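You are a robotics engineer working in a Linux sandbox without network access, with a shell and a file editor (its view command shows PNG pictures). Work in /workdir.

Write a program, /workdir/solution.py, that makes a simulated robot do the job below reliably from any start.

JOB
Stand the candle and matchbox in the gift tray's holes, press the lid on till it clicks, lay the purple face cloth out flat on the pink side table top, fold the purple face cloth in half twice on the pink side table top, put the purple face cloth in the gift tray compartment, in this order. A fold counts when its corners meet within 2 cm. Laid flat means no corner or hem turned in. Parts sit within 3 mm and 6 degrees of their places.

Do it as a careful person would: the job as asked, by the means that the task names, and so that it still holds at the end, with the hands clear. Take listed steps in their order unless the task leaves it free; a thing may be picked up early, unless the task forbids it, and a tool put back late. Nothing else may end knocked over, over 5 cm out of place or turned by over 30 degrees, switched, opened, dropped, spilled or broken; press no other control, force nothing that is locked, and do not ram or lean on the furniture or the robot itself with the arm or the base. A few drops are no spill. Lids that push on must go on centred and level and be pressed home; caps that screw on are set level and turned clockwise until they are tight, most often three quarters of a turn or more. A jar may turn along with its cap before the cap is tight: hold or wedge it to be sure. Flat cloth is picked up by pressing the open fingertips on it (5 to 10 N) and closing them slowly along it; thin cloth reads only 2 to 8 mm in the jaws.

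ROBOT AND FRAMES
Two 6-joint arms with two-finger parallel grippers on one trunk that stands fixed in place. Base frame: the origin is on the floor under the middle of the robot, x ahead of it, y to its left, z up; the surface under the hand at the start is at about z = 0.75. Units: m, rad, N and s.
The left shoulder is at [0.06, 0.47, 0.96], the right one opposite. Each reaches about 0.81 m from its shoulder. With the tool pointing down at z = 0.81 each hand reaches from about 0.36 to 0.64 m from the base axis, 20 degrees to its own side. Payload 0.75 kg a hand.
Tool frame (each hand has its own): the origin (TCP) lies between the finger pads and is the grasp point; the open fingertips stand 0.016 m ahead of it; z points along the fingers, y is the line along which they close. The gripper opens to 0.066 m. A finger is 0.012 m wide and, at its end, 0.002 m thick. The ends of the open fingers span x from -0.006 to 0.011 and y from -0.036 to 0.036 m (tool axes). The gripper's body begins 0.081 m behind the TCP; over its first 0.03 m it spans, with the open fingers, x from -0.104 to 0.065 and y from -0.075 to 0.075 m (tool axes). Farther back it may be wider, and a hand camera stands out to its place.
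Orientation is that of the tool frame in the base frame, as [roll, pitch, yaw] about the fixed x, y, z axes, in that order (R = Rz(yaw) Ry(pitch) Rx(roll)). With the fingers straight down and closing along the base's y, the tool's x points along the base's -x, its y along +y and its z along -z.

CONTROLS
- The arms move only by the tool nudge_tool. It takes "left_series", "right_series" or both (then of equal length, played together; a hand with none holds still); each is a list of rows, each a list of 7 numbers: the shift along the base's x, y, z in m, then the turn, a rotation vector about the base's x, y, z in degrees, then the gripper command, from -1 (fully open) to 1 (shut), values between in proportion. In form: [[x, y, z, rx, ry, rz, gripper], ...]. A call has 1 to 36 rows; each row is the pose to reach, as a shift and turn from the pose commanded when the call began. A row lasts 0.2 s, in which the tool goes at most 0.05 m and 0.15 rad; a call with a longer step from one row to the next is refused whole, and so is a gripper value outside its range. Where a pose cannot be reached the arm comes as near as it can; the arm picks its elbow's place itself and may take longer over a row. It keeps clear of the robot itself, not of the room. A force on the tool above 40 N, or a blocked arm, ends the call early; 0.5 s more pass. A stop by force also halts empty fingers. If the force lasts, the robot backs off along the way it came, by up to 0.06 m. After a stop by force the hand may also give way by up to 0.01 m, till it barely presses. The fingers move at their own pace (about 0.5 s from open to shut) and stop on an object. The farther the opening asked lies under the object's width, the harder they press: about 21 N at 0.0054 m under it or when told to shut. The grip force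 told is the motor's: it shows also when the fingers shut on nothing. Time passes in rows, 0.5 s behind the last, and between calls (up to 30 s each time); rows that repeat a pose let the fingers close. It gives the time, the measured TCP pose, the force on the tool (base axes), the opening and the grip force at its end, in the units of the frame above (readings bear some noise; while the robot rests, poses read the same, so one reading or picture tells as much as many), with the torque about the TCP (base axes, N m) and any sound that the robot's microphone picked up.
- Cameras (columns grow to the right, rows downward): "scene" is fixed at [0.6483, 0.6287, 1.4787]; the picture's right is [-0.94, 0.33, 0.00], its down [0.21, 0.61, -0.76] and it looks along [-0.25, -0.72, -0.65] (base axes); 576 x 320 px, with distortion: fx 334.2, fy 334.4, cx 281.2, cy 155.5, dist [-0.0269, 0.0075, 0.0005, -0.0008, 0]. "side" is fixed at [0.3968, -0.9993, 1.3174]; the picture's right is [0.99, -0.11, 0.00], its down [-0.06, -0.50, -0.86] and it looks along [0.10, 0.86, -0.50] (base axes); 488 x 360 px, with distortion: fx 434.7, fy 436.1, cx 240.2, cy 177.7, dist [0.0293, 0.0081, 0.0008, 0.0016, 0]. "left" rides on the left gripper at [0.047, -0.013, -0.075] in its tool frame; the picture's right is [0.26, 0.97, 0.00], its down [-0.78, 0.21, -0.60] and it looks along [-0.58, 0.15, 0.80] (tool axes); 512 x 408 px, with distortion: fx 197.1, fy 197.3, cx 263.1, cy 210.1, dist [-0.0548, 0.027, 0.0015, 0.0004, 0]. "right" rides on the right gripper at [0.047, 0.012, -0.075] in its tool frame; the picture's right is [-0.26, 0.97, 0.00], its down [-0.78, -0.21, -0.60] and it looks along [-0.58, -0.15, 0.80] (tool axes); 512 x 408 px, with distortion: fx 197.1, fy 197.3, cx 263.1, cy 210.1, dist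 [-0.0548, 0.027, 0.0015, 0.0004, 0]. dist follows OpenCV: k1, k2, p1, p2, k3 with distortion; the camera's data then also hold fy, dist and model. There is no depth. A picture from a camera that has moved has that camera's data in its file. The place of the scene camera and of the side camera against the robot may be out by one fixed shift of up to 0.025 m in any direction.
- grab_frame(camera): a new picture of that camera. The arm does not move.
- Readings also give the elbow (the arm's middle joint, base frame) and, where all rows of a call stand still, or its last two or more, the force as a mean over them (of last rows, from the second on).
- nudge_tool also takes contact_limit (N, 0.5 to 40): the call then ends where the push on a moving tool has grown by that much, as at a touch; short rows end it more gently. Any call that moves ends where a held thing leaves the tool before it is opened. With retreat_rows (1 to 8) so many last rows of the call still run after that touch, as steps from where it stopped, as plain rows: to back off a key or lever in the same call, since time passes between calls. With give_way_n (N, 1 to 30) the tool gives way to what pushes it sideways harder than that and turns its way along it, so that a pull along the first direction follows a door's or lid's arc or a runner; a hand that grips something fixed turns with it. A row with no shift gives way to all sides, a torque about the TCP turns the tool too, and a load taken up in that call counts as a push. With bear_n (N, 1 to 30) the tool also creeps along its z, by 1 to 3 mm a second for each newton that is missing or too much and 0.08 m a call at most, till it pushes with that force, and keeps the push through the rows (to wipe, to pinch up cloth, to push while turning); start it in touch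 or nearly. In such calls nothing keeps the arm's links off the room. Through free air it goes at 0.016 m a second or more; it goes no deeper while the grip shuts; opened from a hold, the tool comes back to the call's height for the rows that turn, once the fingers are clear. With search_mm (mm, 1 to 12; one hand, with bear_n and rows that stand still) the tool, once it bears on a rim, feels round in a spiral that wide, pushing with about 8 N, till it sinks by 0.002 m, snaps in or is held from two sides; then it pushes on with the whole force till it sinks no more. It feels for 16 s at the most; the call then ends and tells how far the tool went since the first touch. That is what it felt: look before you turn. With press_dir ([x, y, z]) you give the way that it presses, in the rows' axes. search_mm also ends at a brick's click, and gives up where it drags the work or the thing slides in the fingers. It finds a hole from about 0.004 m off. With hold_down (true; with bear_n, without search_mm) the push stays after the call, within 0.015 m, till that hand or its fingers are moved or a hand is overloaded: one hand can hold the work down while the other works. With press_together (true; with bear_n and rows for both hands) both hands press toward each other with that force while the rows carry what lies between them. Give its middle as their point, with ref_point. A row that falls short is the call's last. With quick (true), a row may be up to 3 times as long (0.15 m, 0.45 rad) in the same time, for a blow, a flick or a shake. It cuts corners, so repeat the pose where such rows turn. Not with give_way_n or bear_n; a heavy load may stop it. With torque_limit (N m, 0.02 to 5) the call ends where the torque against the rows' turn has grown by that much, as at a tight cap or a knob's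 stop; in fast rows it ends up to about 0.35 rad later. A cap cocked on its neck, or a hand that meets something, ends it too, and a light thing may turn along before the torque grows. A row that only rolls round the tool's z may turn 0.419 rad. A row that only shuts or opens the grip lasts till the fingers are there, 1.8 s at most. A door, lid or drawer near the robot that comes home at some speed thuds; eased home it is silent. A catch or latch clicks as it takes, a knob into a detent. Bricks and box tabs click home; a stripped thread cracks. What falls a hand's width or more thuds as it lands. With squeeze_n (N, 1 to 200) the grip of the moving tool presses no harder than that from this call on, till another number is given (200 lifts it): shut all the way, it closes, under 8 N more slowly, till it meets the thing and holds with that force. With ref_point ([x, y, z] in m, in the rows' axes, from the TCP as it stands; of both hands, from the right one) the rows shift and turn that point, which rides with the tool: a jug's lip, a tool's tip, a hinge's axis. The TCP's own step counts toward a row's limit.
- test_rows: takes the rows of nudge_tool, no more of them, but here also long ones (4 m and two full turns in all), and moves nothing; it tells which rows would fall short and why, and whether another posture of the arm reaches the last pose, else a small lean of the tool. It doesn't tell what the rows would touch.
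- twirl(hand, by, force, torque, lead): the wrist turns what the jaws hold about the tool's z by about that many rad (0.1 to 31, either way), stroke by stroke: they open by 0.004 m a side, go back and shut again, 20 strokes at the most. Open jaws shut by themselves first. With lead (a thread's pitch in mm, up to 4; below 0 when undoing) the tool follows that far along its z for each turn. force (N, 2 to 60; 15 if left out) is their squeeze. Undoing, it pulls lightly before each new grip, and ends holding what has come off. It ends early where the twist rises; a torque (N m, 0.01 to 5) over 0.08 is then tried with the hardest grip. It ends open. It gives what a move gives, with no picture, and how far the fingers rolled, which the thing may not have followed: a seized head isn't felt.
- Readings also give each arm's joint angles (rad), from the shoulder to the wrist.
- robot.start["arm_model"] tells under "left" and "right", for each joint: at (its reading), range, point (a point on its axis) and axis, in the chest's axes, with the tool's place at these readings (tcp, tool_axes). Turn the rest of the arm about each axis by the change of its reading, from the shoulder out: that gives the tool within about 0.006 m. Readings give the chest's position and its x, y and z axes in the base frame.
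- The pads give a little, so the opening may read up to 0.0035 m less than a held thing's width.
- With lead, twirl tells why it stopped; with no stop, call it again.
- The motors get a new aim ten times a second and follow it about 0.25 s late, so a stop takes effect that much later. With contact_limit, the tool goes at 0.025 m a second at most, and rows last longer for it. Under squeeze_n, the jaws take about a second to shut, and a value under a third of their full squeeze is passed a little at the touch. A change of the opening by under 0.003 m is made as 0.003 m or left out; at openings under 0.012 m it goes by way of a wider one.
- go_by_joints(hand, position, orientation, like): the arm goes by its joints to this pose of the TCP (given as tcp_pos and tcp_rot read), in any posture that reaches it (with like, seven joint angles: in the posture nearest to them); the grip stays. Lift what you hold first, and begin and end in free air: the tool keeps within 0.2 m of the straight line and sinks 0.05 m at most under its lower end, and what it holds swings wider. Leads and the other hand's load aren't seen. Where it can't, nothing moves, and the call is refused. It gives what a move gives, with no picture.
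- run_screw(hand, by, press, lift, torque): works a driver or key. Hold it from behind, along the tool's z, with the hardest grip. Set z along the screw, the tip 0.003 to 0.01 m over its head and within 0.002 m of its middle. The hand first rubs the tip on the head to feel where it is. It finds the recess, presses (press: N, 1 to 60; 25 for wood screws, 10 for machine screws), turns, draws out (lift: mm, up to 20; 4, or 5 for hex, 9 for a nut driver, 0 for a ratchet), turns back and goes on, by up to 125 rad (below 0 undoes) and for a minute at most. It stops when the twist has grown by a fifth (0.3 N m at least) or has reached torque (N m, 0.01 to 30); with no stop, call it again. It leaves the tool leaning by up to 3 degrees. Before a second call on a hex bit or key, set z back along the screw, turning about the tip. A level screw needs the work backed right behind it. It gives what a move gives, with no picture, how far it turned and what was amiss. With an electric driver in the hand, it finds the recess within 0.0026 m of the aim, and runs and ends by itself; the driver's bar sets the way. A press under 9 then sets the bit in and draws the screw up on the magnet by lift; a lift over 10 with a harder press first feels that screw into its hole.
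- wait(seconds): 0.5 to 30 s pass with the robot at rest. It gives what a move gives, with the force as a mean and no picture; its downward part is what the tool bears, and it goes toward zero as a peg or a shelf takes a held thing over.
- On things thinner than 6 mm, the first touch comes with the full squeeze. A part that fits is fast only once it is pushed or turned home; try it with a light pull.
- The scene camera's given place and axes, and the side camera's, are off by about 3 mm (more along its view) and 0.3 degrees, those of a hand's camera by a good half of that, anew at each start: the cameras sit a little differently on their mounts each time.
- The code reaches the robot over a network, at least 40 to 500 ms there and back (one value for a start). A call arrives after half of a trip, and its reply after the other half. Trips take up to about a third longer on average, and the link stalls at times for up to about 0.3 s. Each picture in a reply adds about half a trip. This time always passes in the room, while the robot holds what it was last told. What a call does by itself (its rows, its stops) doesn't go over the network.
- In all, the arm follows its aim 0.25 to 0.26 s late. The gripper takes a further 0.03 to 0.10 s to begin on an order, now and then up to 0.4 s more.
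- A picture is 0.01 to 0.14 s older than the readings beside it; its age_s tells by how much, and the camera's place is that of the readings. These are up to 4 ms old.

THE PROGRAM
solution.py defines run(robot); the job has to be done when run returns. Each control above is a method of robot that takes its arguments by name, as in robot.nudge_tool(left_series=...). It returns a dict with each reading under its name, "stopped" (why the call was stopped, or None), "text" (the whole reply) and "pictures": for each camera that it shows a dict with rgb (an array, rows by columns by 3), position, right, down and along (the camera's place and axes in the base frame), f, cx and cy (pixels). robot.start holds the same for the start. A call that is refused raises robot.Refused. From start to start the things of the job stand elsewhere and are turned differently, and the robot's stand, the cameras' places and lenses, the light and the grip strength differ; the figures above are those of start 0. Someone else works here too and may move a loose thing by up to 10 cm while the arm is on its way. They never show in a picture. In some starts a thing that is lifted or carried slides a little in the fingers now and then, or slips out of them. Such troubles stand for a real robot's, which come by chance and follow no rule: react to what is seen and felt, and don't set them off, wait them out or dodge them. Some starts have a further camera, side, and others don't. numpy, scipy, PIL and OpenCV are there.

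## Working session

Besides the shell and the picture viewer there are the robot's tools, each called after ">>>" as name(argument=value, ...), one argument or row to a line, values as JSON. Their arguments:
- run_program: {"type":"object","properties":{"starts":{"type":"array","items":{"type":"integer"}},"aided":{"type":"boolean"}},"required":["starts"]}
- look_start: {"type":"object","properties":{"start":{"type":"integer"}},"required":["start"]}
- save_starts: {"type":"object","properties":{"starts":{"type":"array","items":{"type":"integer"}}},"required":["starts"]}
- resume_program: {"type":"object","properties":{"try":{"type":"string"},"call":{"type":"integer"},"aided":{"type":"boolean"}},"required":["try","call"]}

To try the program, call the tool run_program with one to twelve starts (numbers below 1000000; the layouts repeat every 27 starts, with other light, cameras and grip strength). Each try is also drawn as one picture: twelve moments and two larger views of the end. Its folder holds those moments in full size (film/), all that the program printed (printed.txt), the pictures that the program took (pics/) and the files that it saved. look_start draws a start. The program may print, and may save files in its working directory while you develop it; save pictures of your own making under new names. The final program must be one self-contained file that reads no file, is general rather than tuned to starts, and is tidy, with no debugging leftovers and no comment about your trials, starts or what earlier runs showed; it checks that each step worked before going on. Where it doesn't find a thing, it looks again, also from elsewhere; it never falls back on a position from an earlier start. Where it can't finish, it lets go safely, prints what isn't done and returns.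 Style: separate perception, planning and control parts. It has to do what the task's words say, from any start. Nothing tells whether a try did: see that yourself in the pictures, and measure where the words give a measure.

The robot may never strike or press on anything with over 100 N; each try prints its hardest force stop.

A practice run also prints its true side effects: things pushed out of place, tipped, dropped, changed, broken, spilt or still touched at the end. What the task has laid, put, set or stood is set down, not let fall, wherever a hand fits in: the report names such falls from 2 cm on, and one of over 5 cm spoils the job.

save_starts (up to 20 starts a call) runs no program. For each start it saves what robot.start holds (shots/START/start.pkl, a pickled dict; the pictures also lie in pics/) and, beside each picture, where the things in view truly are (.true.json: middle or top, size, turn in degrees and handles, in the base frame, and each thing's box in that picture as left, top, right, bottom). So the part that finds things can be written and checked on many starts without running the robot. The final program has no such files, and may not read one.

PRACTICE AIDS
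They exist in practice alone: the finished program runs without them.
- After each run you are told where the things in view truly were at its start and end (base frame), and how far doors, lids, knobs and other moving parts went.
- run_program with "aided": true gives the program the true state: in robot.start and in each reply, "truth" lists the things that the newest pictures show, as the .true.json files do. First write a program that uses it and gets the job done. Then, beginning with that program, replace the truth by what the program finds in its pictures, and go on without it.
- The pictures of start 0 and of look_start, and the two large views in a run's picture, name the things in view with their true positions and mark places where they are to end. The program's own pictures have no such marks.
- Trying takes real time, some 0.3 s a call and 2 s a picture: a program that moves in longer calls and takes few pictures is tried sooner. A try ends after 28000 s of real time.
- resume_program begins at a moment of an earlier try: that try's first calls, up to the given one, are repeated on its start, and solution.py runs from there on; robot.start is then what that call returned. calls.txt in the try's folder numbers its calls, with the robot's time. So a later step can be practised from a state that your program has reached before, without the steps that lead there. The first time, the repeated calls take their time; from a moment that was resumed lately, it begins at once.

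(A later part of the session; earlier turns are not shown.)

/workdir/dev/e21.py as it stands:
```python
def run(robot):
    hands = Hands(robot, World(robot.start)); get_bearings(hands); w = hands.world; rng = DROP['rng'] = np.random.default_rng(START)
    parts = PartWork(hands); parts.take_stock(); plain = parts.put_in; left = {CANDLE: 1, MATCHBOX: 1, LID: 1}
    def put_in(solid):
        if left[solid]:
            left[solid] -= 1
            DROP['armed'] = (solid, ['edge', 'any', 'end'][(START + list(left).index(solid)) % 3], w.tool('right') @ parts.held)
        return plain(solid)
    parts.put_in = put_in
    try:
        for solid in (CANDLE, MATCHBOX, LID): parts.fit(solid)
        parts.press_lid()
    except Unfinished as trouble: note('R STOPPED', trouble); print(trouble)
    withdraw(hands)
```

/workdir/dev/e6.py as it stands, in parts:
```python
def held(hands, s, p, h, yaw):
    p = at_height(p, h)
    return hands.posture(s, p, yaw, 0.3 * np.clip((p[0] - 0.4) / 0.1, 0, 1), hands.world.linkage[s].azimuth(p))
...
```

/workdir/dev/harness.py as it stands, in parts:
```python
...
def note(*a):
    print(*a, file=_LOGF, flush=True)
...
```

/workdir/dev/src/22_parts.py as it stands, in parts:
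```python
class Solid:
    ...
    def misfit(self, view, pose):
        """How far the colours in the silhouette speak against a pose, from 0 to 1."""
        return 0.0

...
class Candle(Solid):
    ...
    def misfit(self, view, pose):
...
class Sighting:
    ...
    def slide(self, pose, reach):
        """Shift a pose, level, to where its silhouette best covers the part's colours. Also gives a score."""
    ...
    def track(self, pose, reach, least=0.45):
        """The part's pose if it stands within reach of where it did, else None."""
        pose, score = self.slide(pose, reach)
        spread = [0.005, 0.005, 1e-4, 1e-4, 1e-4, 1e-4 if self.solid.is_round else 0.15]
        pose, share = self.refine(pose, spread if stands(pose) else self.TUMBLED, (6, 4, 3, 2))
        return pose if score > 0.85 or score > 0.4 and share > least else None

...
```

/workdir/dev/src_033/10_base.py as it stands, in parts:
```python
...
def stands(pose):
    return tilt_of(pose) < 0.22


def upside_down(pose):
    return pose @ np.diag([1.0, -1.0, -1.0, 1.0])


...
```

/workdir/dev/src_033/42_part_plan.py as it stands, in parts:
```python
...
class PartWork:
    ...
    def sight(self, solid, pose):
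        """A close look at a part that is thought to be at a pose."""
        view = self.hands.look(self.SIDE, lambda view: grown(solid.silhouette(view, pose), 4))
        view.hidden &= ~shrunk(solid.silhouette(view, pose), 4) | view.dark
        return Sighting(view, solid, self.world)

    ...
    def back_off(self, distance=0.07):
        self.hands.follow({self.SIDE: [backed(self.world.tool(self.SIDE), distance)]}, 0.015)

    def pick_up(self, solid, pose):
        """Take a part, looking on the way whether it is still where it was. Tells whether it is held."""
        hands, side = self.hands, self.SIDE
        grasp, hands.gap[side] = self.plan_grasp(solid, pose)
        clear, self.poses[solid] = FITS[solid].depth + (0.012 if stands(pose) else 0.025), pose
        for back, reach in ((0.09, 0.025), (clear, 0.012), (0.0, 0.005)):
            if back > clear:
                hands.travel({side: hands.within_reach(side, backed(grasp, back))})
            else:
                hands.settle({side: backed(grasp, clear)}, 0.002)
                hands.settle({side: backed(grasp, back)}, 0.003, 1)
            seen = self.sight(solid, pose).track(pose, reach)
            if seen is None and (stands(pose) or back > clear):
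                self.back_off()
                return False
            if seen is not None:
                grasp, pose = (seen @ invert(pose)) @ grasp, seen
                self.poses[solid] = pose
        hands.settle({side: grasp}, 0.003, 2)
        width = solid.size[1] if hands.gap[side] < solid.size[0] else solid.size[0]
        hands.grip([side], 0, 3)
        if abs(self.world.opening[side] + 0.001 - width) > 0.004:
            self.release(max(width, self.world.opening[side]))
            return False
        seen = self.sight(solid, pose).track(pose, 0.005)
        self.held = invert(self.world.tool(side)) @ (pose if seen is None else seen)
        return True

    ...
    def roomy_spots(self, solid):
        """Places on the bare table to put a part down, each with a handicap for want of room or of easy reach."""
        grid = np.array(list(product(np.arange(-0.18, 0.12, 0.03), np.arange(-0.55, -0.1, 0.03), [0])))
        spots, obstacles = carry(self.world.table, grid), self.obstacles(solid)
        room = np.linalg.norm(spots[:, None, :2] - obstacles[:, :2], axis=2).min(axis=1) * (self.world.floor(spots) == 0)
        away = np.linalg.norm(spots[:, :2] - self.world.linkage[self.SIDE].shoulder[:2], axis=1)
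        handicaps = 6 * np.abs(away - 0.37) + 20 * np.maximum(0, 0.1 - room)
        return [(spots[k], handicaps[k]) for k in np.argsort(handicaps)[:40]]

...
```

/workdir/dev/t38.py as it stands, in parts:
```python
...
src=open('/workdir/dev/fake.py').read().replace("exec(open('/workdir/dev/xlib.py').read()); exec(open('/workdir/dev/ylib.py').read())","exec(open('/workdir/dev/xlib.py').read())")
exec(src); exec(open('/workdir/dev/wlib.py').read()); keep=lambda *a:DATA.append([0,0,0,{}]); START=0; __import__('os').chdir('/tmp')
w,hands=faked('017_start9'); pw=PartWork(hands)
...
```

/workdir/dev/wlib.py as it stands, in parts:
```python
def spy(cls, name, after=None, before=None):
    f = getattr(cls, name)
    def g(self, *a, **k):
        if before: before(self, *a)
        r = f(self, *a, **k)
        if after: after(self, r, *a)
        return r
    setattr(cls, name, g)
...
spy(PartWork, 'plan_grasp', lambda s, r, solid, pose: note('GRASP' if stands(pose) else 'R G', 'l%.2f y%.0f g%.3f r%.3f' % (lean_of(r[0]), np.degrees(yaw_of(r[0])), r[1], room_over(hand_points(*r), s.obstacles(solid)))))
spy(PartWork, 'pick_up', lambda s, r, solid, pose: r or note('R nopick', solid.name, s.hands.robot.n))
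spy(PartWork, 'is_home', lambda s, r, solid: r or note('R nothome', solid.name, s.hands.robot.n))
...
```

View /workdir/runs/034_start102/film.png

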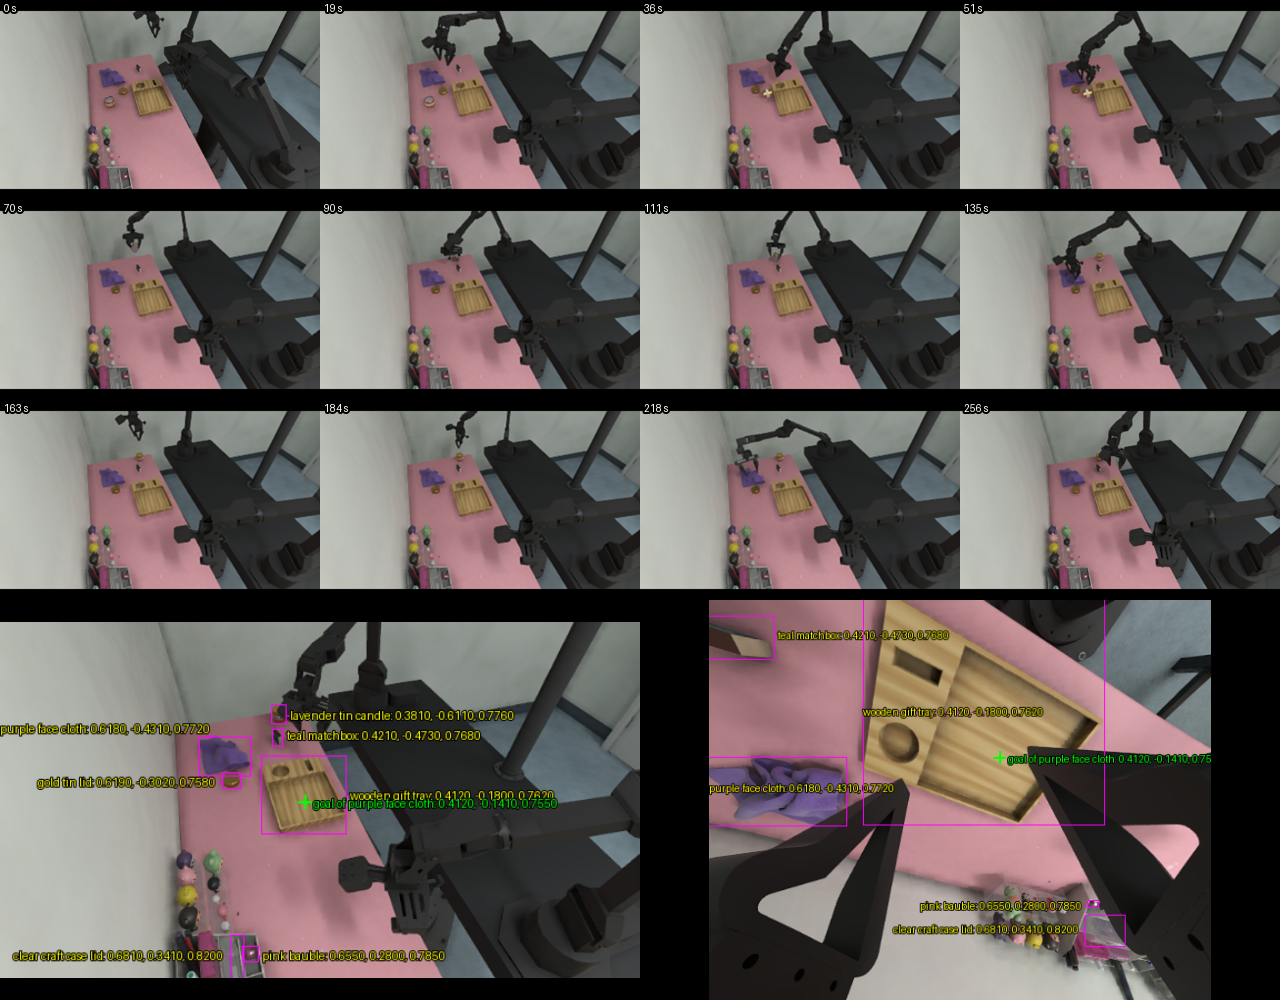

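```bash
cd /workdir; cat dev/src/22_parts.py; cat dev/t83.py; sed -n 1,200p runs/034_start102/trace.txt | grep -n -A40 "aside 57" | cut -c1-170 | head -70
```

```text
class Solid:
    """A convex part about its middle: its shape and its colours. One without contrasts goes by any edge."""

    name, size, corners, is_round, least_score = "", None, None, True, 0.7
    contrast = inner_contrast = None

    def colours(self, view, plain):
        """Masks of the colour that gives the part away, and of all that it may show."""
        raise NotImplementedError

    def hull(self, view, pose):
        """The corners that make up the silhouette, in their order."""
        corners = carry(pose, self.corners)
        return corners[cv2.convexHull(view.project(corners).astype(np.float32), returnPoints=False)[:, 0]]

    def silhouette(self, view, pose):
        return view.region(self.hull(view, pose))

    def inner_edges(self, eye):
        """Points on the border of the telling colour inside the silhouette, with their outward directions."""
        return np.zeros((2, 0, 3))

    def edges(self, view, pose):
        """Points, tangents and outward directions of edges, and which of them lie inside the silhouette."""
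        hull = self.hull(view, pose)
        runs = np.roll(hull, -1, axis=0) - hull
        counts = np.maximum(1, np.linalg.norm(view.project(hull + runs) - view.project(hull), axis=1) // 2.5).astype(int)
        shares = np.concatenate([(np.arange(count) + 0.5) / count for count in counts])[:, None]
        hull, runs = np.repeat(hull, counts, axis=0), np.repeat(runs, counts, axis=0)
        points = hull + shares * runs
        inner, outwards = self.inner_edges(carry(invert(pose), view.pose[:3, 3]))
        return (np.r_[points, carry(pose, inner)], np.r_[unit(runs), np.cross(UP, outwards) @ pose[:3, :3].T],
                np.r_[unit(points - pose[:3, 3]), outwards @ pose[:3, :3].T], np.arange(len(points) + len(inner)) >= len(points))

    def lowest(self, pose):
        return carry(pose, self.corners)[:, 2].min()

    def standing(self):
        """The rotations in which it may stand, in steps."""
        return [turn(UP * yaw) for yaw in ([0] if self.is_round else np.radians(np.arange(0, 180, 12)))]

    def fallen(self):
        """The rotations in which it may lie or lean, in steps."""
        return [turn(UP * yaw) @ turn(axis * tilt) for axis in np.eye(3)[:1 if self.is_round else 2]
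                for tilt in np.radians([22, 42, 65, 90]) for yaw in np.radians(np.arange(0, 360, 15))]

    def misfit(self, view, pose):
        """How far the colours in the silhouette speak against a pose, from 0 to 1."""
        return 0.0

    def sunk(self, depth):
        """What shows of the part when its foot is that deep in a hole."""
        rest = copy(self)
        rest.corners = np.maximum(self.corners, [-1, -1, depth - self.size[2] / 2])
        return rest

    def resting(self, xy, rotation, height=0.0):
        """The pose in which the part, so turned, rests at a height over the table."""
        return frame(rotation, at_height(xy, height - self.lowest(frame(rotation))))


def circle(radius, z):
    return np.c_[radius * heading(np.linspace(0, 2 * np.pi, 72, endpoint=False)).T, np.full(72, z)]


class Candle(Solid):
    name, size, least_score = "candle", np.array([0.056, 0.056, 0.052]), 0.45
    contrast, inner_contrast = (0.5, 1.0, 0.0, 0.0), (0.3, -1.0, 0.0, 0.0)
    corners = np.r_[circle(0.0276, -0.026), circle(0.028, 0.0127), circle(0.0261, 0.026)]
    bore, wax_top = 0.0248, 0.0178

    def colours(self, view, plain):
        return view.wax, ~plain & ~view.card

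    def inner_edges(self, eye):
        """The border of the wax as seen through the tin's mouth."""
        levels, rings = (self.wax_top, self.size[2] / 2), []
        for z, other in (levels, levels[::-1]):
            ring = circle(self.bore, z)
            through = eye + (ring - eye) * (other - eye[2]) / (z - eye[2])
            rings.append(ring[(np.hypot(*through[:, :2].T) < self.bore) & (eye[2] > levels[1])])
        ring = np.concatenate(rings)
        return ring, unit(ring * [1, 1, 0])

    def misfit(self, view, pose):
        border = carry(pose, self.inner_edges(carry(invert(pose), view.pose[:3, 3]))[0])
        wax = np.zeros(view.wax.shape, np.uint8)
        if len(border):
            cv2.fillConvexPoly(wax, cv2.convexHull(np.int32(np.round(view.project(border)))), 1)
        shown = self.silhouette(view, pose) & ~view.hidden
        return np.sum((wax != view.wax) & shown) / (1 + shown.sum())


class Lid(Solid):
    name, size = "lid", np.array([0.058, 0.058, 0.016])
    contrast = inner_contrast = (0.0, 1.0, 0.0, 0.0)
    corners = np.r_[circle(0.0284, -0.008), circle(0.0288, 0.0073)]

    def colours(self, view, plain):
        """It mirrors the lamp as white and the table as copper."""
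        redness, blueness, light = view.colour[:3]
        metal = view.gold | (redness > 0.42) & (blueness < -0.1) & ~view.dark
        return metal, metal | view.yellow & ~plain | (light > 0.35) & ~view.pink


class Matchbox(Solid):
    name, size, is_round, least_score = "matchbox", np.array([0.053, 0.015, 0.037]), False, 0.9
    corners = np.r_[np.c_[rectangle([1, 1]), [-1] * 4], np.c_[rectangle([1, 1]), [1] * 4]] * size / 2

    def colours(self, view, plain):
        return view.card, ~plain & ~view.gold & ~view.wax

    def inner_edges(self, eye):
        """Where the dark top meets the pale end that faces the eye."""
        out = np.array([np.sign(eye[0]), 0, 0])
        across = np.linspace(-0.8, 0.8, 16 * int(abs(eye[0]) > 0.6 * self.size[0]))
        return (out + UP + np.outer(across, [0, 1, 0])) * self.size / 2, np.tile(out, (len(across), 1))

    def misfit(self, view, pose):
        """It has to show some card, and its pale lettering lies in the upper half of a face."""
        card, eye = view.card[self.silhouette(view, pose)], carry(invert(pose), view.pose[:3, 3])
        line = np.linspace([-0.018, 0.0075, 0.0075], [0.018, 0.0075, 0.0075], 30) * [1, np.sign(eye[1]), 1]
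        upper, lower = (sample(view.colour[2], view.project(carry(pose, line * [1, 1, way]))).mean() for way in (1, -1))
        return 0.5 * (card.sum() < 0.08 * len(card)) + 0.1 * (lower > upper + 0.05)


CANDLE, MATCHBOX, LID = Candle(), Matchbox(), Lid()


class Sighting:
    """Evidence for one part in one view, which may show other parts at known poses."""

    TUMBLED = [0.005, 0.005, 0.002, 0.1, 0.1, 0.1]

    def __init__(self, view, solid, world, others=()):
        self.view, self.solid, self.world = copy(view), solid, world
        plain = view.pink | view.purple | (view.yellow & ~view.gold & world.tray_mask(view, 0.002))
        self.marks, own = solid.colours(view, plain)
        for other, pose in others:
            own &= self.marks | ~grown(other.silhouette(view, pose), 2)
        self.votes = np.float32(np.where(own, 1, -1) * ~view.hidden)
        if solid.contrast is None:
            self.view.hidden = np.zeros_like(view.hidden)

    def slide(self, pose, reach):
        """Shift a pose, level, to where its silhouette best covers the part's colours. Also gives a score."""
        view = self.view
        outline = view.project(self.solid.hull(view, pose))
        middle = view.project(pose[:3, 3])
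        scale = view.focal[0] / np.linalg.norm(pose[:3, 3] - view.pose[:3, 3])
        band, reach = int(0.003 * scale) + 2, int(reach * scale) + 1
        low = np.floor(outline.min(axis=0)) - band
        size = np.minimum(outline.max(axis=0) - low, 500).astype(int) + band + 2
        inside = cv2.fillConvexPoly(np.zeros(size[::-1], np.uint8), np.int32(16 * (outline - low)), 1, shift=4) > 0
        kernel = np.float32(np.where(inside, 1, -1) * grown(inside, band))
        patch = cv2.warpAffine(self.votes, np.c_[np.eye(2), reach - low], tuple(map(int, size + 2 * reach)))
        _, score, _, best = cv2.minMaxLoc(cv2.matchTemplate(patch, kernel, cv2.TM_CCORR))
        place = view.ground(middle + best - reach, pose[2, 3] - TABLE_Z)[0]
        return frame(pose[:3, :3], place), score / np.abs(kernel).sum()

    def refine(self, pose, spread, radii, axes=np.eye(3)):
        """Move the part's edges onto those of the picture; spread says how far it may shift along and turn about some axes.

        Returns the pose and the share of its visible edges that lie on one.
        """
        view, solid, start, stiffness = self.view, self.solid, pose, np.kron(np.eye(2), axes) / spread
        prior = stiffness @ stiffness.T
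        for radius in radii:
            edges = solid.edges(view, pose)
            points, tangents, outwards, inner = (values[view.sees(edges[0])] for values in edges)
            if len(points) < 12:
                return pose, 0.0
            normals = view.normals(points, tangents, outwards)
            contrast = solid.contrast and np.where(inner[:, None], solid.inner_contrast, solid.contrast)
            pixels, found = view.find_edges(points, normals, radius, contrast)
            if solid.contrast:
                found &= np.where(inner, sample(self.marks, pixels - 2 * normals) > 0.5,
                                  sample(self.votes, pixels + 2.5 * normals) < 0)
            local = carry(invert(pose), points)
            for _ in range(3):
                points = carry(pose, local)
                errors = np.sum((view.project(points) - pixels) * normals, axis=1)
                slopes = view.slopes(points, normals)
                jacobian = np.c_[slopes, np.cross(points - pose[:3, 3], slopes)]
                weighted = jacobian.T * found * robust_weights(errors, 0.7 * radius) / 1.5 ** 2
                pull = weighted @ errors + prior @ twist_between(start, pose)
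                pose = twisted(pose, -np.linalg.solve(weighted @ jacobian + prior, pull))
        return pose, np.mean(found & (np.abs(errors) < 1.2))

    def track(self, pose, reach, least=0.45):
        """The part's pose if it stands within reach of where it did, else None."""
        pose, score = self.slide(pose, reach)
        spread = [0.005, 0.005, 1e-4, 1e-4, 1e-4, 1e-4 if self.solid.is_round else 0.15]
        pose, share = self.refine(pose, spread if stands(pose) else self.TUMBLED, (6, 4, 3, 2))
        return pose if score > 0.85 or score > 0.4 and share > least else None

    def in_jaws(self, pose, tool):
        """The pose of a held part, which can only have slid and swung between the pads."""
        spread = [0.003, 0.0003, 0.003, 0.005, 0.06, 0.005]
        best, share = self.refine(pose, spread, (3, 2), tool[:3, :3])
        for x, z, swing in product((-0.004, 0, 0.004), (0, 0.004, 0.008), (-0.2, 0, 0.2)) if share < 0.7 else []:
            moved = tool @ frame(turn([0, swing, 0]), (x, 0, z)) @ invert(tool) @ pose
            other, other_share = self.refine(moved, spread, (6, 3, 2), tool[:3, :3])
            if other_share > share + 0.15:
                best, share = other, other_share - 0.15
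        return best

    def at_rest(self, xy, rotation):
        """The pose in which the part, so turned, rests at a point of the plan. Only upright will it stay on the candle."""
        corners = self.solid.corners @ rotation.T
        floor = np.minimum(self.world.floor(xy[:2] + 0.85 * corners[:, :2]), np.inf if stands(rotation) else TRAY_HEIGHT)
        return frame(rotation, at_height(xy, np.max(floor - corners[:, 2])))

    def spots(self, mask, least):
        """Where the largest patches of a mask lie, if on the working part of the table."""
        middles = [np.argwhere(blob).mean(axis=0)[::-1] for blob in blobs(mask & self.view.table, least)[:8]]
        spots = self.view.ground(middles, 0.75 * self.solid.size[2]) if middles else np.zeros((0, 3))
        return spots[self.world.is_work_area(spots)]

    def search(self):
        """The pose of the part if it stands anywhere in the picture, else None."""
        options = [self.slide(self.at_rest(spot, rotation), 0.025)
                   for spot in self.spots(self.marks & (self.votes != 0), 12) for rotation in self.solid.standing()]
        pose, score = max(options, key=lambda option: option[1], default=(None, 0))
        return self.track(self.at_rest(pose[:3, 3], pose[:3, :3]), 0.003) if score > 0.55 else None

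    def search_fallen(self, spots=None):
        """The pose of the part, however it lies near some spots or anywhere in the picture, else None."""
        view, solid, options, best = self.view, self.solid, [], (self.solid.least_score, None)
        if spots is None:
            smooth = cv2.GaussianBlur(self.votes, (0, 0), 4)
            spots = self.spots(grown(smooth > np.maximum(0.1, cv2.dilate(smooth, np.ones((31, 31))) - 0.1), 2), 1)
        for spot, rotation in product(spots, solid.standing() + solid.fallen()):
            pose = frame(rotation, spot)
            for reach in (0.03, 0.008, 0.004):
                pose, score = self.slide(self.at_rest(pose[:3, 3], rotation), reach)
            options.append((score - solid.misfit(view, pose), pose))
        for _, pose in sorted(options, key=lambda option: -option[0])[:12]:
            pose, share = self.refine(pose, self.TUMBLED, (5, 3, 2))
            score = self.slide(pose, 0)[1] - solid.misfit(view, pose) + share / 2
            best = max(best, (score, pose), key=lambda option: option[0])
        if best[1] is None or not stands(best[1]):
            return best[1]
        return self.at_rest(best[1][:3, 3], turn(UP * bearing(best[1][:, 0])))
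exec(open('/workdir/dev/dlib.py').read()); import multiprocessing as mp
D=pickle.load(open('/workdir/dev/insp033.pkl','rb'))
for d in D: d['solid']=SOL[d['name']]
def setup(d):
    w,V=views_of(d); w.hole_level=d['hole']; return Sighting(V[0],d['solid'],w,[(SOL[n],p) for n,p in d['others']])
def one(d):
    s=setup(d); s.solid=copy(s.solid); s.solid.least_score=0; p=s.search_fallen(d['spots']); c=np.array(d['t']['centre']); v=s.view
    if p is None: return d['id']+' None',None
    sc=s.slide(p,0)[1]; sh=s.refine(p,[1e-5]*6,(2,))[1]
    im=bgr(v,2); draw(im,v.project(d['solid'].edges(v,p)[0]),(0,255,0),2,dots=True); im=crop(im,2*v.project(c),100); cv2.putText(im,d['id'],(2,12),0,0.45,(255,255,255),1)
    m=cv2.resize(np.uint8(np.dstack([s.marks*255,(s.votes>0)*160,(s.votes>0)*160])),None,fx=2,fy=2,interpolation=cv2.INTER_NEAREST)
    return '%s %s true %d est %d %s slide %.2f share %.2f'%(d['id'],'close' if d['spots'] is not None else 'far',d['t']['tilt'],np.degrees(tilt_of(p)),np.round((p[:3,3]-c)*1e3),sc,sh),np.vstack([im,crop(m,2*v.project(c),100)])
if __name__=='__main__':
    cv2.setNumThreads(1); sel=[]
    for st in ('102','93','96'): sel+=[d for d in D if d['id'].startswith(st+'.') and d['name']=='lid'][:3]
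    R=mp.Pool(2).map(one,sel); print('\n'.join(r[0] for r in R)); cv2.imwrite('/workdir/dev/m.png',np.hstack([r[1] for r in R if r[1] is not None]))
95:R aside 57 l-0.1
96-  #58 t76.4 r n3 [0. 0. 0.] g-1.00 -> [0.4124, -0.604, 0.7853] F[0.8, 0.3, 2.6] w0.0658 0.0   
97-  #59 t78.1 r n5 [ 5.4  4.4 76.4] g-1.00 -> [0.4092, -0.6031, 0.8508] F[-0.5, -0.4, -2.7] w0.0658 0.1   
98-R can NOT 59 [-42,-332,28] 90
99-  #60 t82.0 r n16 [ -2.4  -6.1 190.9] g-1.00 -> [0.4166, -0.6059, 1.0401] F[0.8, 0.7, -1.9] w0.0658 0.1   
100-  #61 grab_frame {'camera': 'right'}
101-TRACK candle tray 1.00 None
102-TRACK matchbox tray 1.00 ('[-0.2,1.7,0,0,0,-94.1]', 'est-true', '[-1.1,-0.6,0.5]')
103-TRACK lid tray 1.00 ('[0.5,2.6,0,0,0,0]', 'est-true', '[-1.4,2,0]')
104-  #62 t84.8 r n6 [  -8.1   -8.8 -172.6] g-1.00 -> [0.405, -0.6165, 0.8813] F[1.2, 0.2, 2.2] w0.0658 0.1   
105-  #63 grab_frame {'camera': 'right'}
106-R insp ('90/90', '[1,-1,-2]')
107-R G l0.75 y-110 g0.066 r0.015
108-  #64 t90.2 r n16 [ 32.9  64.1 -26.7] g-1.00 -> [0.4376, -0.555, 0.8529] F[-0.7, -1.2, 0.8] w0.0658 0.1   
109-  #65 grab_frame {'camera': 'right'}
110-TRACK candle tray 1.00 None
111-  #66 t92.2 r n5 [23.  47.9 61.4] g-1.00 -> [0.4584, -0.5073, 0.9021] F[-0.3, -0.5, -2.7] w0.0658 0.0   
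112-R nopick candle 66
113-  #67 t96.3 r n17 [ -47.2 -105.8  130.4] g-1.00 -> [0.4146, -0.6085, 1.0404] F[-4.7, 2.0, -2.3] w0.0658 0.1   
114-  #68 grab_frame {'camera': 'right'}
115-TRACK candle tray 1.00 None
116-TRACK matchbox tray 1.00 ('[-0.1,2.1,0,0,0,-98.3]', 'est-true', '[-0.1,-0.5,0.5]')
117-TRACK lid tray 1.00 ('[0.9,1.3,0,0,0,0]', 'est-true', '[0.4,1.3,0]')
118-  #69 t99.3 r n7 [  -8.4   -5.9 -163.7] g-1.00 -> [0.4102, -0.6131, 0.8808] F[1.2, -0.1, 1.5] w0.0658 0.1   
119-  #70 grab_frame {'camera': 'right'}
120-R insp ('88/90', '[2,-3,-1]')
121-R G l0.81 y67 g0.066 r0.098
122-  #71 t104.7 r n16 [-23.  -55.4 -33. ] g-1.00 -> [0.3845, -0.6691, 0.8484] F[0.0, 0.1, 1.6] w0.0658 0.0   
123-  #72 grab_frame {'camera': 'right'}
124-TRACK candle tray 0.88 ('[-0.3,0.4,0.6,16.6,-4.3,48]', 'est-true', '[1.3,-3.5,-0.8]')
125-  #73 t106.4 r n3 [ 16.3  29.1 -29.1] g-1.00 -> [0.3982, -0.6447, 0.8184] F[-0.2, -1.3, 1.9] w0.0658 0.1   
126-  #74 t107.2 r n1 [ 3.9 -1.4  3. ] g-1.00 -> [0.4006, -0.6436, 0.8185] F[-3.5, 2.9, 2.1] w0.0658 0.0   
127-SETTLED [-1.3,0.8,0.3,-2.4,3.8,-1.4]
128-SETTLED [-1.3,0.8,0.3,-2.4,3.8,-1.4]
129-  #75 grab_frame {'camera': 'right'}
130-TRACK candle tray 0.77 ('[-1.5,-0.5,1.6,-36.1,15,-18.5]', 'est-true', '[-0.5,-4.1,0.9]')
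131-  #76 t108.4 r n1 [-2.9  1.4  9.7] g-1.00 -> [0.3984, -0.6434, 0.8218] F[2.5, -3.8, -2.4] w0.0658 0.2   
132-SETTLED [-0.2,0.8,0.4,2.4,3.4,-1.1]
133-  #77 t109.7 r n3 [ 10.2  35.3 -41.4] g-1.00 -> [0.4106, -0.61, 0.7897] F[0.2, -0.7, 2.1] w0.0658 0.1   
134-SETTLED [0.2,-0.7,-1.2,6.5,-0.1,-4.4]
135-  #78 grab_frame {'camera': 'right'}
```

```bash
cd /workdir; ls runs/034_start102/pics | head -40 | tr '\n' ' '; cat > dev/t86.py <<'E'
import cv2,glob,numpy as np,sys
d='/workdir/runs/034_start102/pics/'
ims=[]
for n in sys.argv[1:]:
    f=glob.glob(d+'%03d_*.png'%int(n))
    im=cv2.imread(f[0]); cv2.putText(im,f[0].split('/')[-1],(4,14),0,0.5,(0,255,0),1); ims.append(im)
rows=[np.hstack(ims[i:i+3]) for i in range(0,len(ims),3)]
cv2.imwrite('/workdir/dev/m.png',np.vstack(rows))
E
```

```text
000_left.json 000_left.png 000_right.json 000_right.png 000_scene.json 000_scene.png 000_side.json 000_side.png 002_left.json 002_left.png 003_right.json 003_right.png 007_right.json 007_right.png 009_right.json 009_right.png 012_right.json 012_right.png 014_right.json 014_right.png 017_right.json 017_right.png 019_right.json 019_right.png 024_right.json 024_right.png 027_right.json 027_right.png 031_right.json 031_right.png 040_right.json 040_right.png 042_right.json 042_right.png 044_right.json 044_right.png 047_right.json 047_right.png 049_right.json 049_right.png 
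```

```bash
cd /workdir; ls runs/034_start102/pics | grep png | sed -n 20,45p | tr '\n' ' '; grep grab_frame runs/034_start102/trace.txt | awk '{print $1}' | sed -n 14,40p | tr '\n' ' '
```

```text
049_right.png 053_right.png 056_right.png 061_right.png 066_right.png 074_right.png 076_right.png 079_right.png 083_right.png 085_right.png 088_right.png 091_right.png 094_right.png 098_right.png 102_right.png 109_right.png 112_right.png 114_right.png 117_right.png 120_right.png 122_right.png 125_right.png 128_right.png 131_right.png 133_right.png 136_right.png #37 #39 #41 #44 #47 #51 #55 #61 #63 #65 #68 #70 #72 #75 #78 #81 #84 #90 #92 #94 #97 #99 #101 #103 #106 #108 #110 
```

```bash
cd /workdir; python3 dev/t86.py 76 79 85 112 114 120
```

```text
(no output)
```

View /workdir/dev/m.png

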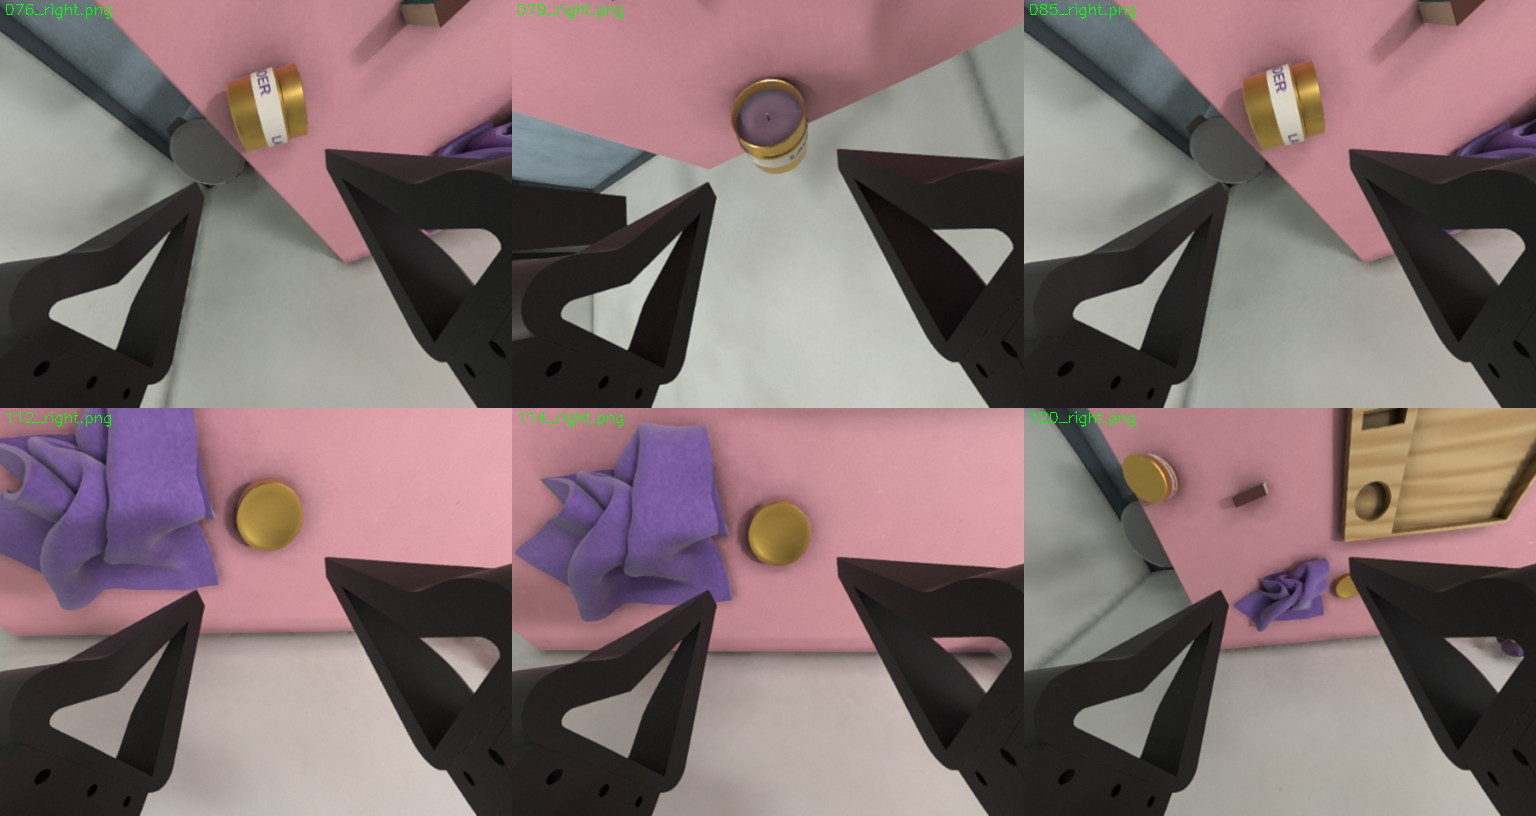

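```bash
cd /workdir; grep -n "\.table\b" dev/src/20_view.py dev/src/30_control.py | head; grep -n "def upside_down" -A4 dev/src/10_base.py; sed -n 1,140p dev/src/20_view.py
```

```text
dev/src/20_view.py:49:        self.hidden = self.covered = self.table = np.zeros(self.rgb.shape[:2], bool)
dev/src/20_view.py:300:        return carry(self.table, np.c_[rectangle(TABLE_HALF - inset), np.full(4, height)])
dev/src/20_view.py:312:        x, y, _ = carry(invert(self.table), points).T
dev/src/20_view.py:317:        x, y, z = carry(invert(self.table), points).T
dev/src/20_view.py:375:        for first, pose, half, spacing in ((0, self.table, TABLE_HALF, 0.01), (4, self.tray, TRAY_HALF, 0.005)):
dev/src/20_view.py:387:        rows = rows[np.abs(carry(invert(self.table), rows[:, :3] - self.tray[:3, 3] + self.table[:3, 3])[:, 1]) < 0.6]
dev/src/20_view.py:397:        view.table = view.region(self.table_outline(0.012))
dev/src/20_view.py:411:        local = np.where(on_tray[:, None], carry(invert(self.tray), points), carry(invert(self.table), points))
dev/src/20_view.py:416:            now = np.where(on_tray[:, None], carry(self.tray, local), carry(self.table, local))
dev/src/30_control.py:168:        return self.posture(side, carry(self.world.table, [0.1 - TABLE_HALF[0], across, height]))
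154:def upside_down(pose):
155-    return pose @ np.diag([1.0, -1.0, -1.0, 1.0])
156-
157-
158-def backed(pose, distance):
# ======================================================================================
# Perception
# ======================================================================================

# Colours are held as log(red / green), log(blue / green), log(brightness) and the amount of yellow.
# An edge is known by the way in which these change outwards.
PINK = np.array([0.30, 0.05])
RIM_EDGE = np.array([0.0, 0.0, 0.0, -1.0])
FOOT_EDGE = np.array([0.0, 1.0, 0.0, 0.0])
TABLE_EDGE = np.array([-1.0, 0.0, 0.0, 0.0])
FINGER_EDGE = np.array([0.0, 0.0, 0.5, 0.0])


def camera_pose(picture):
    axes = np.transpose([picture["right"], picture["down"], picture["along"]])
    return frame(Rotation.from_matrix(axes).as_matrix(), picture["position"])


def grown(mask, radius):
    disc = cv2.getStructuringElement(cv2.MORPH_ELLIPSE, (2 * radius + 1,) * 2)
    return cv2.dilate(mask.astype(np.uint8), disc) > 0


def shrunk(mask, radius):
    return ~grown(~mask, radius)


def blobs(mask, least):
    """Connected regions of at least that many pixels, the largest first."""
    count, labels, stats, _ = cv2.connectedComponentsWithStats(mask.astype(np.uint8))
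    areas = stats[:, cv2.CC_STAT_AREA]
    return [labels == k for k in sorted(range(1, count), key=lambda k: -areas[k]) if areas[k] >= least]


def sample(image, uv, outside=None):
    mode = dict(mode="nearest") if outside is None else dict(mode="constant", cval=outside)
    return map_coordinates(image, [uv[..., 1], uv[..., 0]], order=1, output=np.float32, **mode)


class View:
    """A picture with its camera: projection, colour classes and edge search."""

    def __init__(self, picture):
        self.rgb = np.asarray(picture["rgb"])
        self.pose = camera_pose(picture)
        self.focal = np.array([picture["f"], picture.get("fy", picture["f"])])
        self.centre = np.array([picture["cx"], picture["cy"]])
        self.distortion = np.array(picture.get("dist", np.zeros(5)), float)
        self.hidden = self.covered = self.table = np.zeros(self.rgb.shape[:2], bool)
        red, green, blue = cv2.split(cv2.GaussianBlur(self.rgb.astype(np.float32), (0, 0), 0.7) + 6)
        self.colour = np.array([np.log(red / green), np.log(blue / green), np.log((red + green + blue) / 3)])
        tint, warmth = np.tensordot([[1, 1.3], [1, -1]], self.colour[:2] - PINK[:, None, None], 1)
        table = (np.abs(tint) < 0.15) & (np.abs(warmth) < 0.38) & (red > 90)
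        if table.mean() > 0.03:
            self.colour[:2] += (PINK - np.median(self.colour[:2, table], axis=1))[:, None, None]
            self.colour[2] -= np.median(self.colour[2, table])
        else:
            self.colour[2] -= np.log(160)
        redness, blueness, light = self.colour
        self.colour = np.array([redness, blueness, light, (PINK[1] - blueness) * np.exp(light)], np.float32)
        self.dark = light < -1.2
        self.pink = (np.hypot(redness - PINK[0], blueness - PINK[1]) < 0.115) & (light > -0.95)
        self.yellow = (blueness < -0.2) & (redness > 0) & (light > -1.5)
        self.gold = (blueness < -0.5) & (redness > 0)
        self.wax = (np.hypot(redness - 0.07, blueness - 0.13) < 0.085) & ~self.dark
        brown = (redness > 0.17) & (np.abs(blueness + 0.1) < 0.12) & (light < -0.6) & ~self.pink
        self.card = brown | (redness < -0.1)
        self.purple = (blueness - redness > 0.0) & (blueness > 0.2) & (redness > 0.04)

    def project(self, points):
        local = carry(invert(self.pose), points)
        x, y = np.moveaxis(local[..., :2] / np.maximum(local[..., 2:], 1e-3), -1, 0)
        k1, k2, p1, p2, k3 = self.distortion
        r2 = np.minimum(x * x + y * y, 3.5)
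        radial = 1 + r2 * (k1 + r2 * (k2 + r2 * k3))
        bent = np.stack([x * radial + 2 * p1 * x * y + p2 * (r2 + 2 * x * x),
                         y * radial + 2 * p2 * x * y + p1 * (r2 + 2 * y * y)], axis=-1)
        return np.clip(bent * self.focal + self.centre, -5000, 5000)

    def ground(self, uv, height=0.0):
        """Where the rays through these pixels meet a level plane over the table."""
        matrix = np.array([[self.focal[0], 0, self.centre[0]], [0, self.focal[1], self.centre[1]], [0, 0, 1]])
        flat = cv2.undistortPointsIter(np.asarray(uv, float).reshape(-1, 1, 2), matrix, self.distortion,
                                       None, None, (cv2.TERM_CRITERIA_COUNT, 20, 0))[:, 0]
        rays = np.c_[flat, np.ones(len(flat))] @ self.pose[:3, :3].T
        return self.pose[:3, 3] + rays * (TABLE_Z + height - self.pose[2, 3]) / np.minimum(rays[:, 2:], -1e-3)

    def sees(self, points):
        return sample(self.hidden, self.project(points), outside=1) < 0.5

    def region(self, outline):
        """Mask of the pixels inside a closed outline in space."""
        ends = np.roll(outline, -1, axis=0)
        dense = np.concatenate([np.linspace(a, b, 24, endpoint=False) for a, b in zip(outline, ends)])
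        mask = np.zeros(self.hidden.shape, np.uint8)
        return cv2.fillPoly(mask, [np.round(self.project(dense)).astype(np.int32)], 1) > 0

    def slopes(self, points, normals):
        """How far each point's image moves along its normal, per metre along x, y and z."""
        moved = self.project(points[:, None] + 1e-5 * np.eye(3)) - self.project(points)[:, None]
        return np.einsum("nkj,nj->nk", moved, normals) / 1e-5

    def normals(self, points, tangents, outwards):
        """Image normals of edges, pointing to the given side."""
        uv = self.project(points)
        along = unit(self.project(points + 1e-4 * tangents) - uv)
        normals = np.c_[along[:, 1], -along[:, 0]]
        return normals * np.sign(np.sum((self.project(points + 1e-4 * outwards) - uv) * normals, axis=1))[:, None]

    def find_edges(self, points, normals, radius, contrast):
        """The strongest colour step near each point, along its normal, and whether there is one.

        Only steps of the given contrast count, or with None any.
        """
        steps = np.arange(-radius - 2.5, radius + 2.6, 0.5)
        uv = self.project(points)
        lines = uv[:, None] + steps[None, :, None] * normals[:, None]
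        across = np.c_[normals[:, 1], -normals[:, 0]][:, None]
        profiles = np.array([sum(sample(channel, lines + k * across) for k in (-1.2, 0, 1.2)) / 3
                             for channel in self.colour])
        change = 2 * gaussian_filter1d(profiles, 1.6, axis=2, order=1, mode="nearest")
        if contrast is None:
            strength = np.linalg.norm(change[:3] * [[[1]], [[1]], [[0.4]]], axis=0)
        else:
            strength = np.einsum("knm,nk->nm", change, np.broadcast_to(contrast, (len(points), 4)))
        strength[sample(self.hidden, lines, outside=1) > 0] = 0
        rank = strength * np.exp(-0.5 * (steps / (1.5 * radius)) ** 2)
        best = 4 + np.argmax(rank[:, 4:-4], axis=1)
        before, peak, after = (strength[np.arange(len(best)), best + k] for k in (-1, 0, 1))
        found = (peak > 0.03) & (np.minimum(before, after) > 0) & (peak > 0.97 * np.maximum(before, after))
        offset = steps[best] + 0.5 * np.clip(0.5 * (before - after) / (before - 2 * peak + after - 1e-9), -1, 1)
        return uv + offset[:, None] * normals, found


def robust_weights(errors, scale):
    return 1 / (1 + (errors / scale) ** 2) ** 2


def finger_outlines(opening):
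    return [FINGER_OUTLINE * [1, sign, 1] + [0, sign * opening / 2, 0] for sign in (1, -1)]
```

```bash
cd /workdir; python3 - <<'E'
p='dev/src/42_part_plan.py'; s=open(p).read()
s=s.replace('''    def pick_up(self, solid, pose):
        """Take a part, looking on the way whether it is still where it was. Tells whether it is held."""''','''    def pick_up(self, solid, pose, sure_of_top=False):
        """Take a part, looking on the way whether it is still where it was. Tells whether it is held."""''')
s=s.replace('''            seen = self.sight(solid, pose).track(pose, reach)
            if seen is None and (stands(pose) or back > clear):
''','''            sighting = self.sight(solid, pose)
            if not stands(pose) and not sure_of_top and sighting.seems_reversed(pose):
                self.back_off()
                return self.pick_up(solid, upside_down(pose), True)
            seen = sighting.track(pose, reach, 0.45 if stands(pose) else 0.25)
            if seen is None and (stands(pose) or back > clear):
''')
s=s.replace("np.arange(-0.55, -0.1, 0.03)","np.arange(-0.53, -0.1, 0.03)")
open(p,'w').write(s)
p='dev/src/22_parts.py'; s=open(p).read()
s=s.replace('''    def in_jaws(self, pose, tool):''','''    def seems_reversed(self, pose):
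        """Whether the part's colours show its top at the other end."""
        pose = self.slide(pose, 0.012)[0]
        return self.solid.misfit(self.view, pose) > self.solid.misfit(self.view, upside_down(pose)) + 0.04

    def in_jaws(self, pose, tool):''')
open(p,'w').write(s)
p='dev/wlib.py'; s=open(p).read()
s=s.replace("spy(PartWork, 'pick_up', lambda s, r, solid, pose: r or","spy(Sighting, 'seems_reversed', lambda s, r, pose: r and note('R reversed'))\nspy(PartWork, 'pick_up', lambda s, r, solid, pose, *a: r or")
open(p,'w').write(s)
E
python3 dev/build.py dev/wlib.py dev/droplib.py dev/e21.py; cat runs/034_start102/calls.txt | sed -n 70,90p | cut -c1-100
```

```text
2374 lines
70 99.5 s grab_frame
71 104.7 s nudge_tool
72 104.9 s grab_frame
73 106.4 s nudge_tool
74 107.2 s nudge_tool
75 107.4 s grab_frame
76 108.4 s nudge_tool
77 109.7 s nudge_tool
78 109.8 s grab_frame
79 110.9 s nudge_tool
80 112.4 s nudge_tool
81 112.6 s grab_frame
82 116.5 s nudge_tool
83 121.2 s nudge_tool
84 121.3 s grab_frame
85 122.8 s nudge_tool
86 124.4 s nudge_tool
87 125.9 s nudge_tool
88 127.5 s nudge_tool
89 130.2 s nudge_tool
90 130.4 s grab_frame
```

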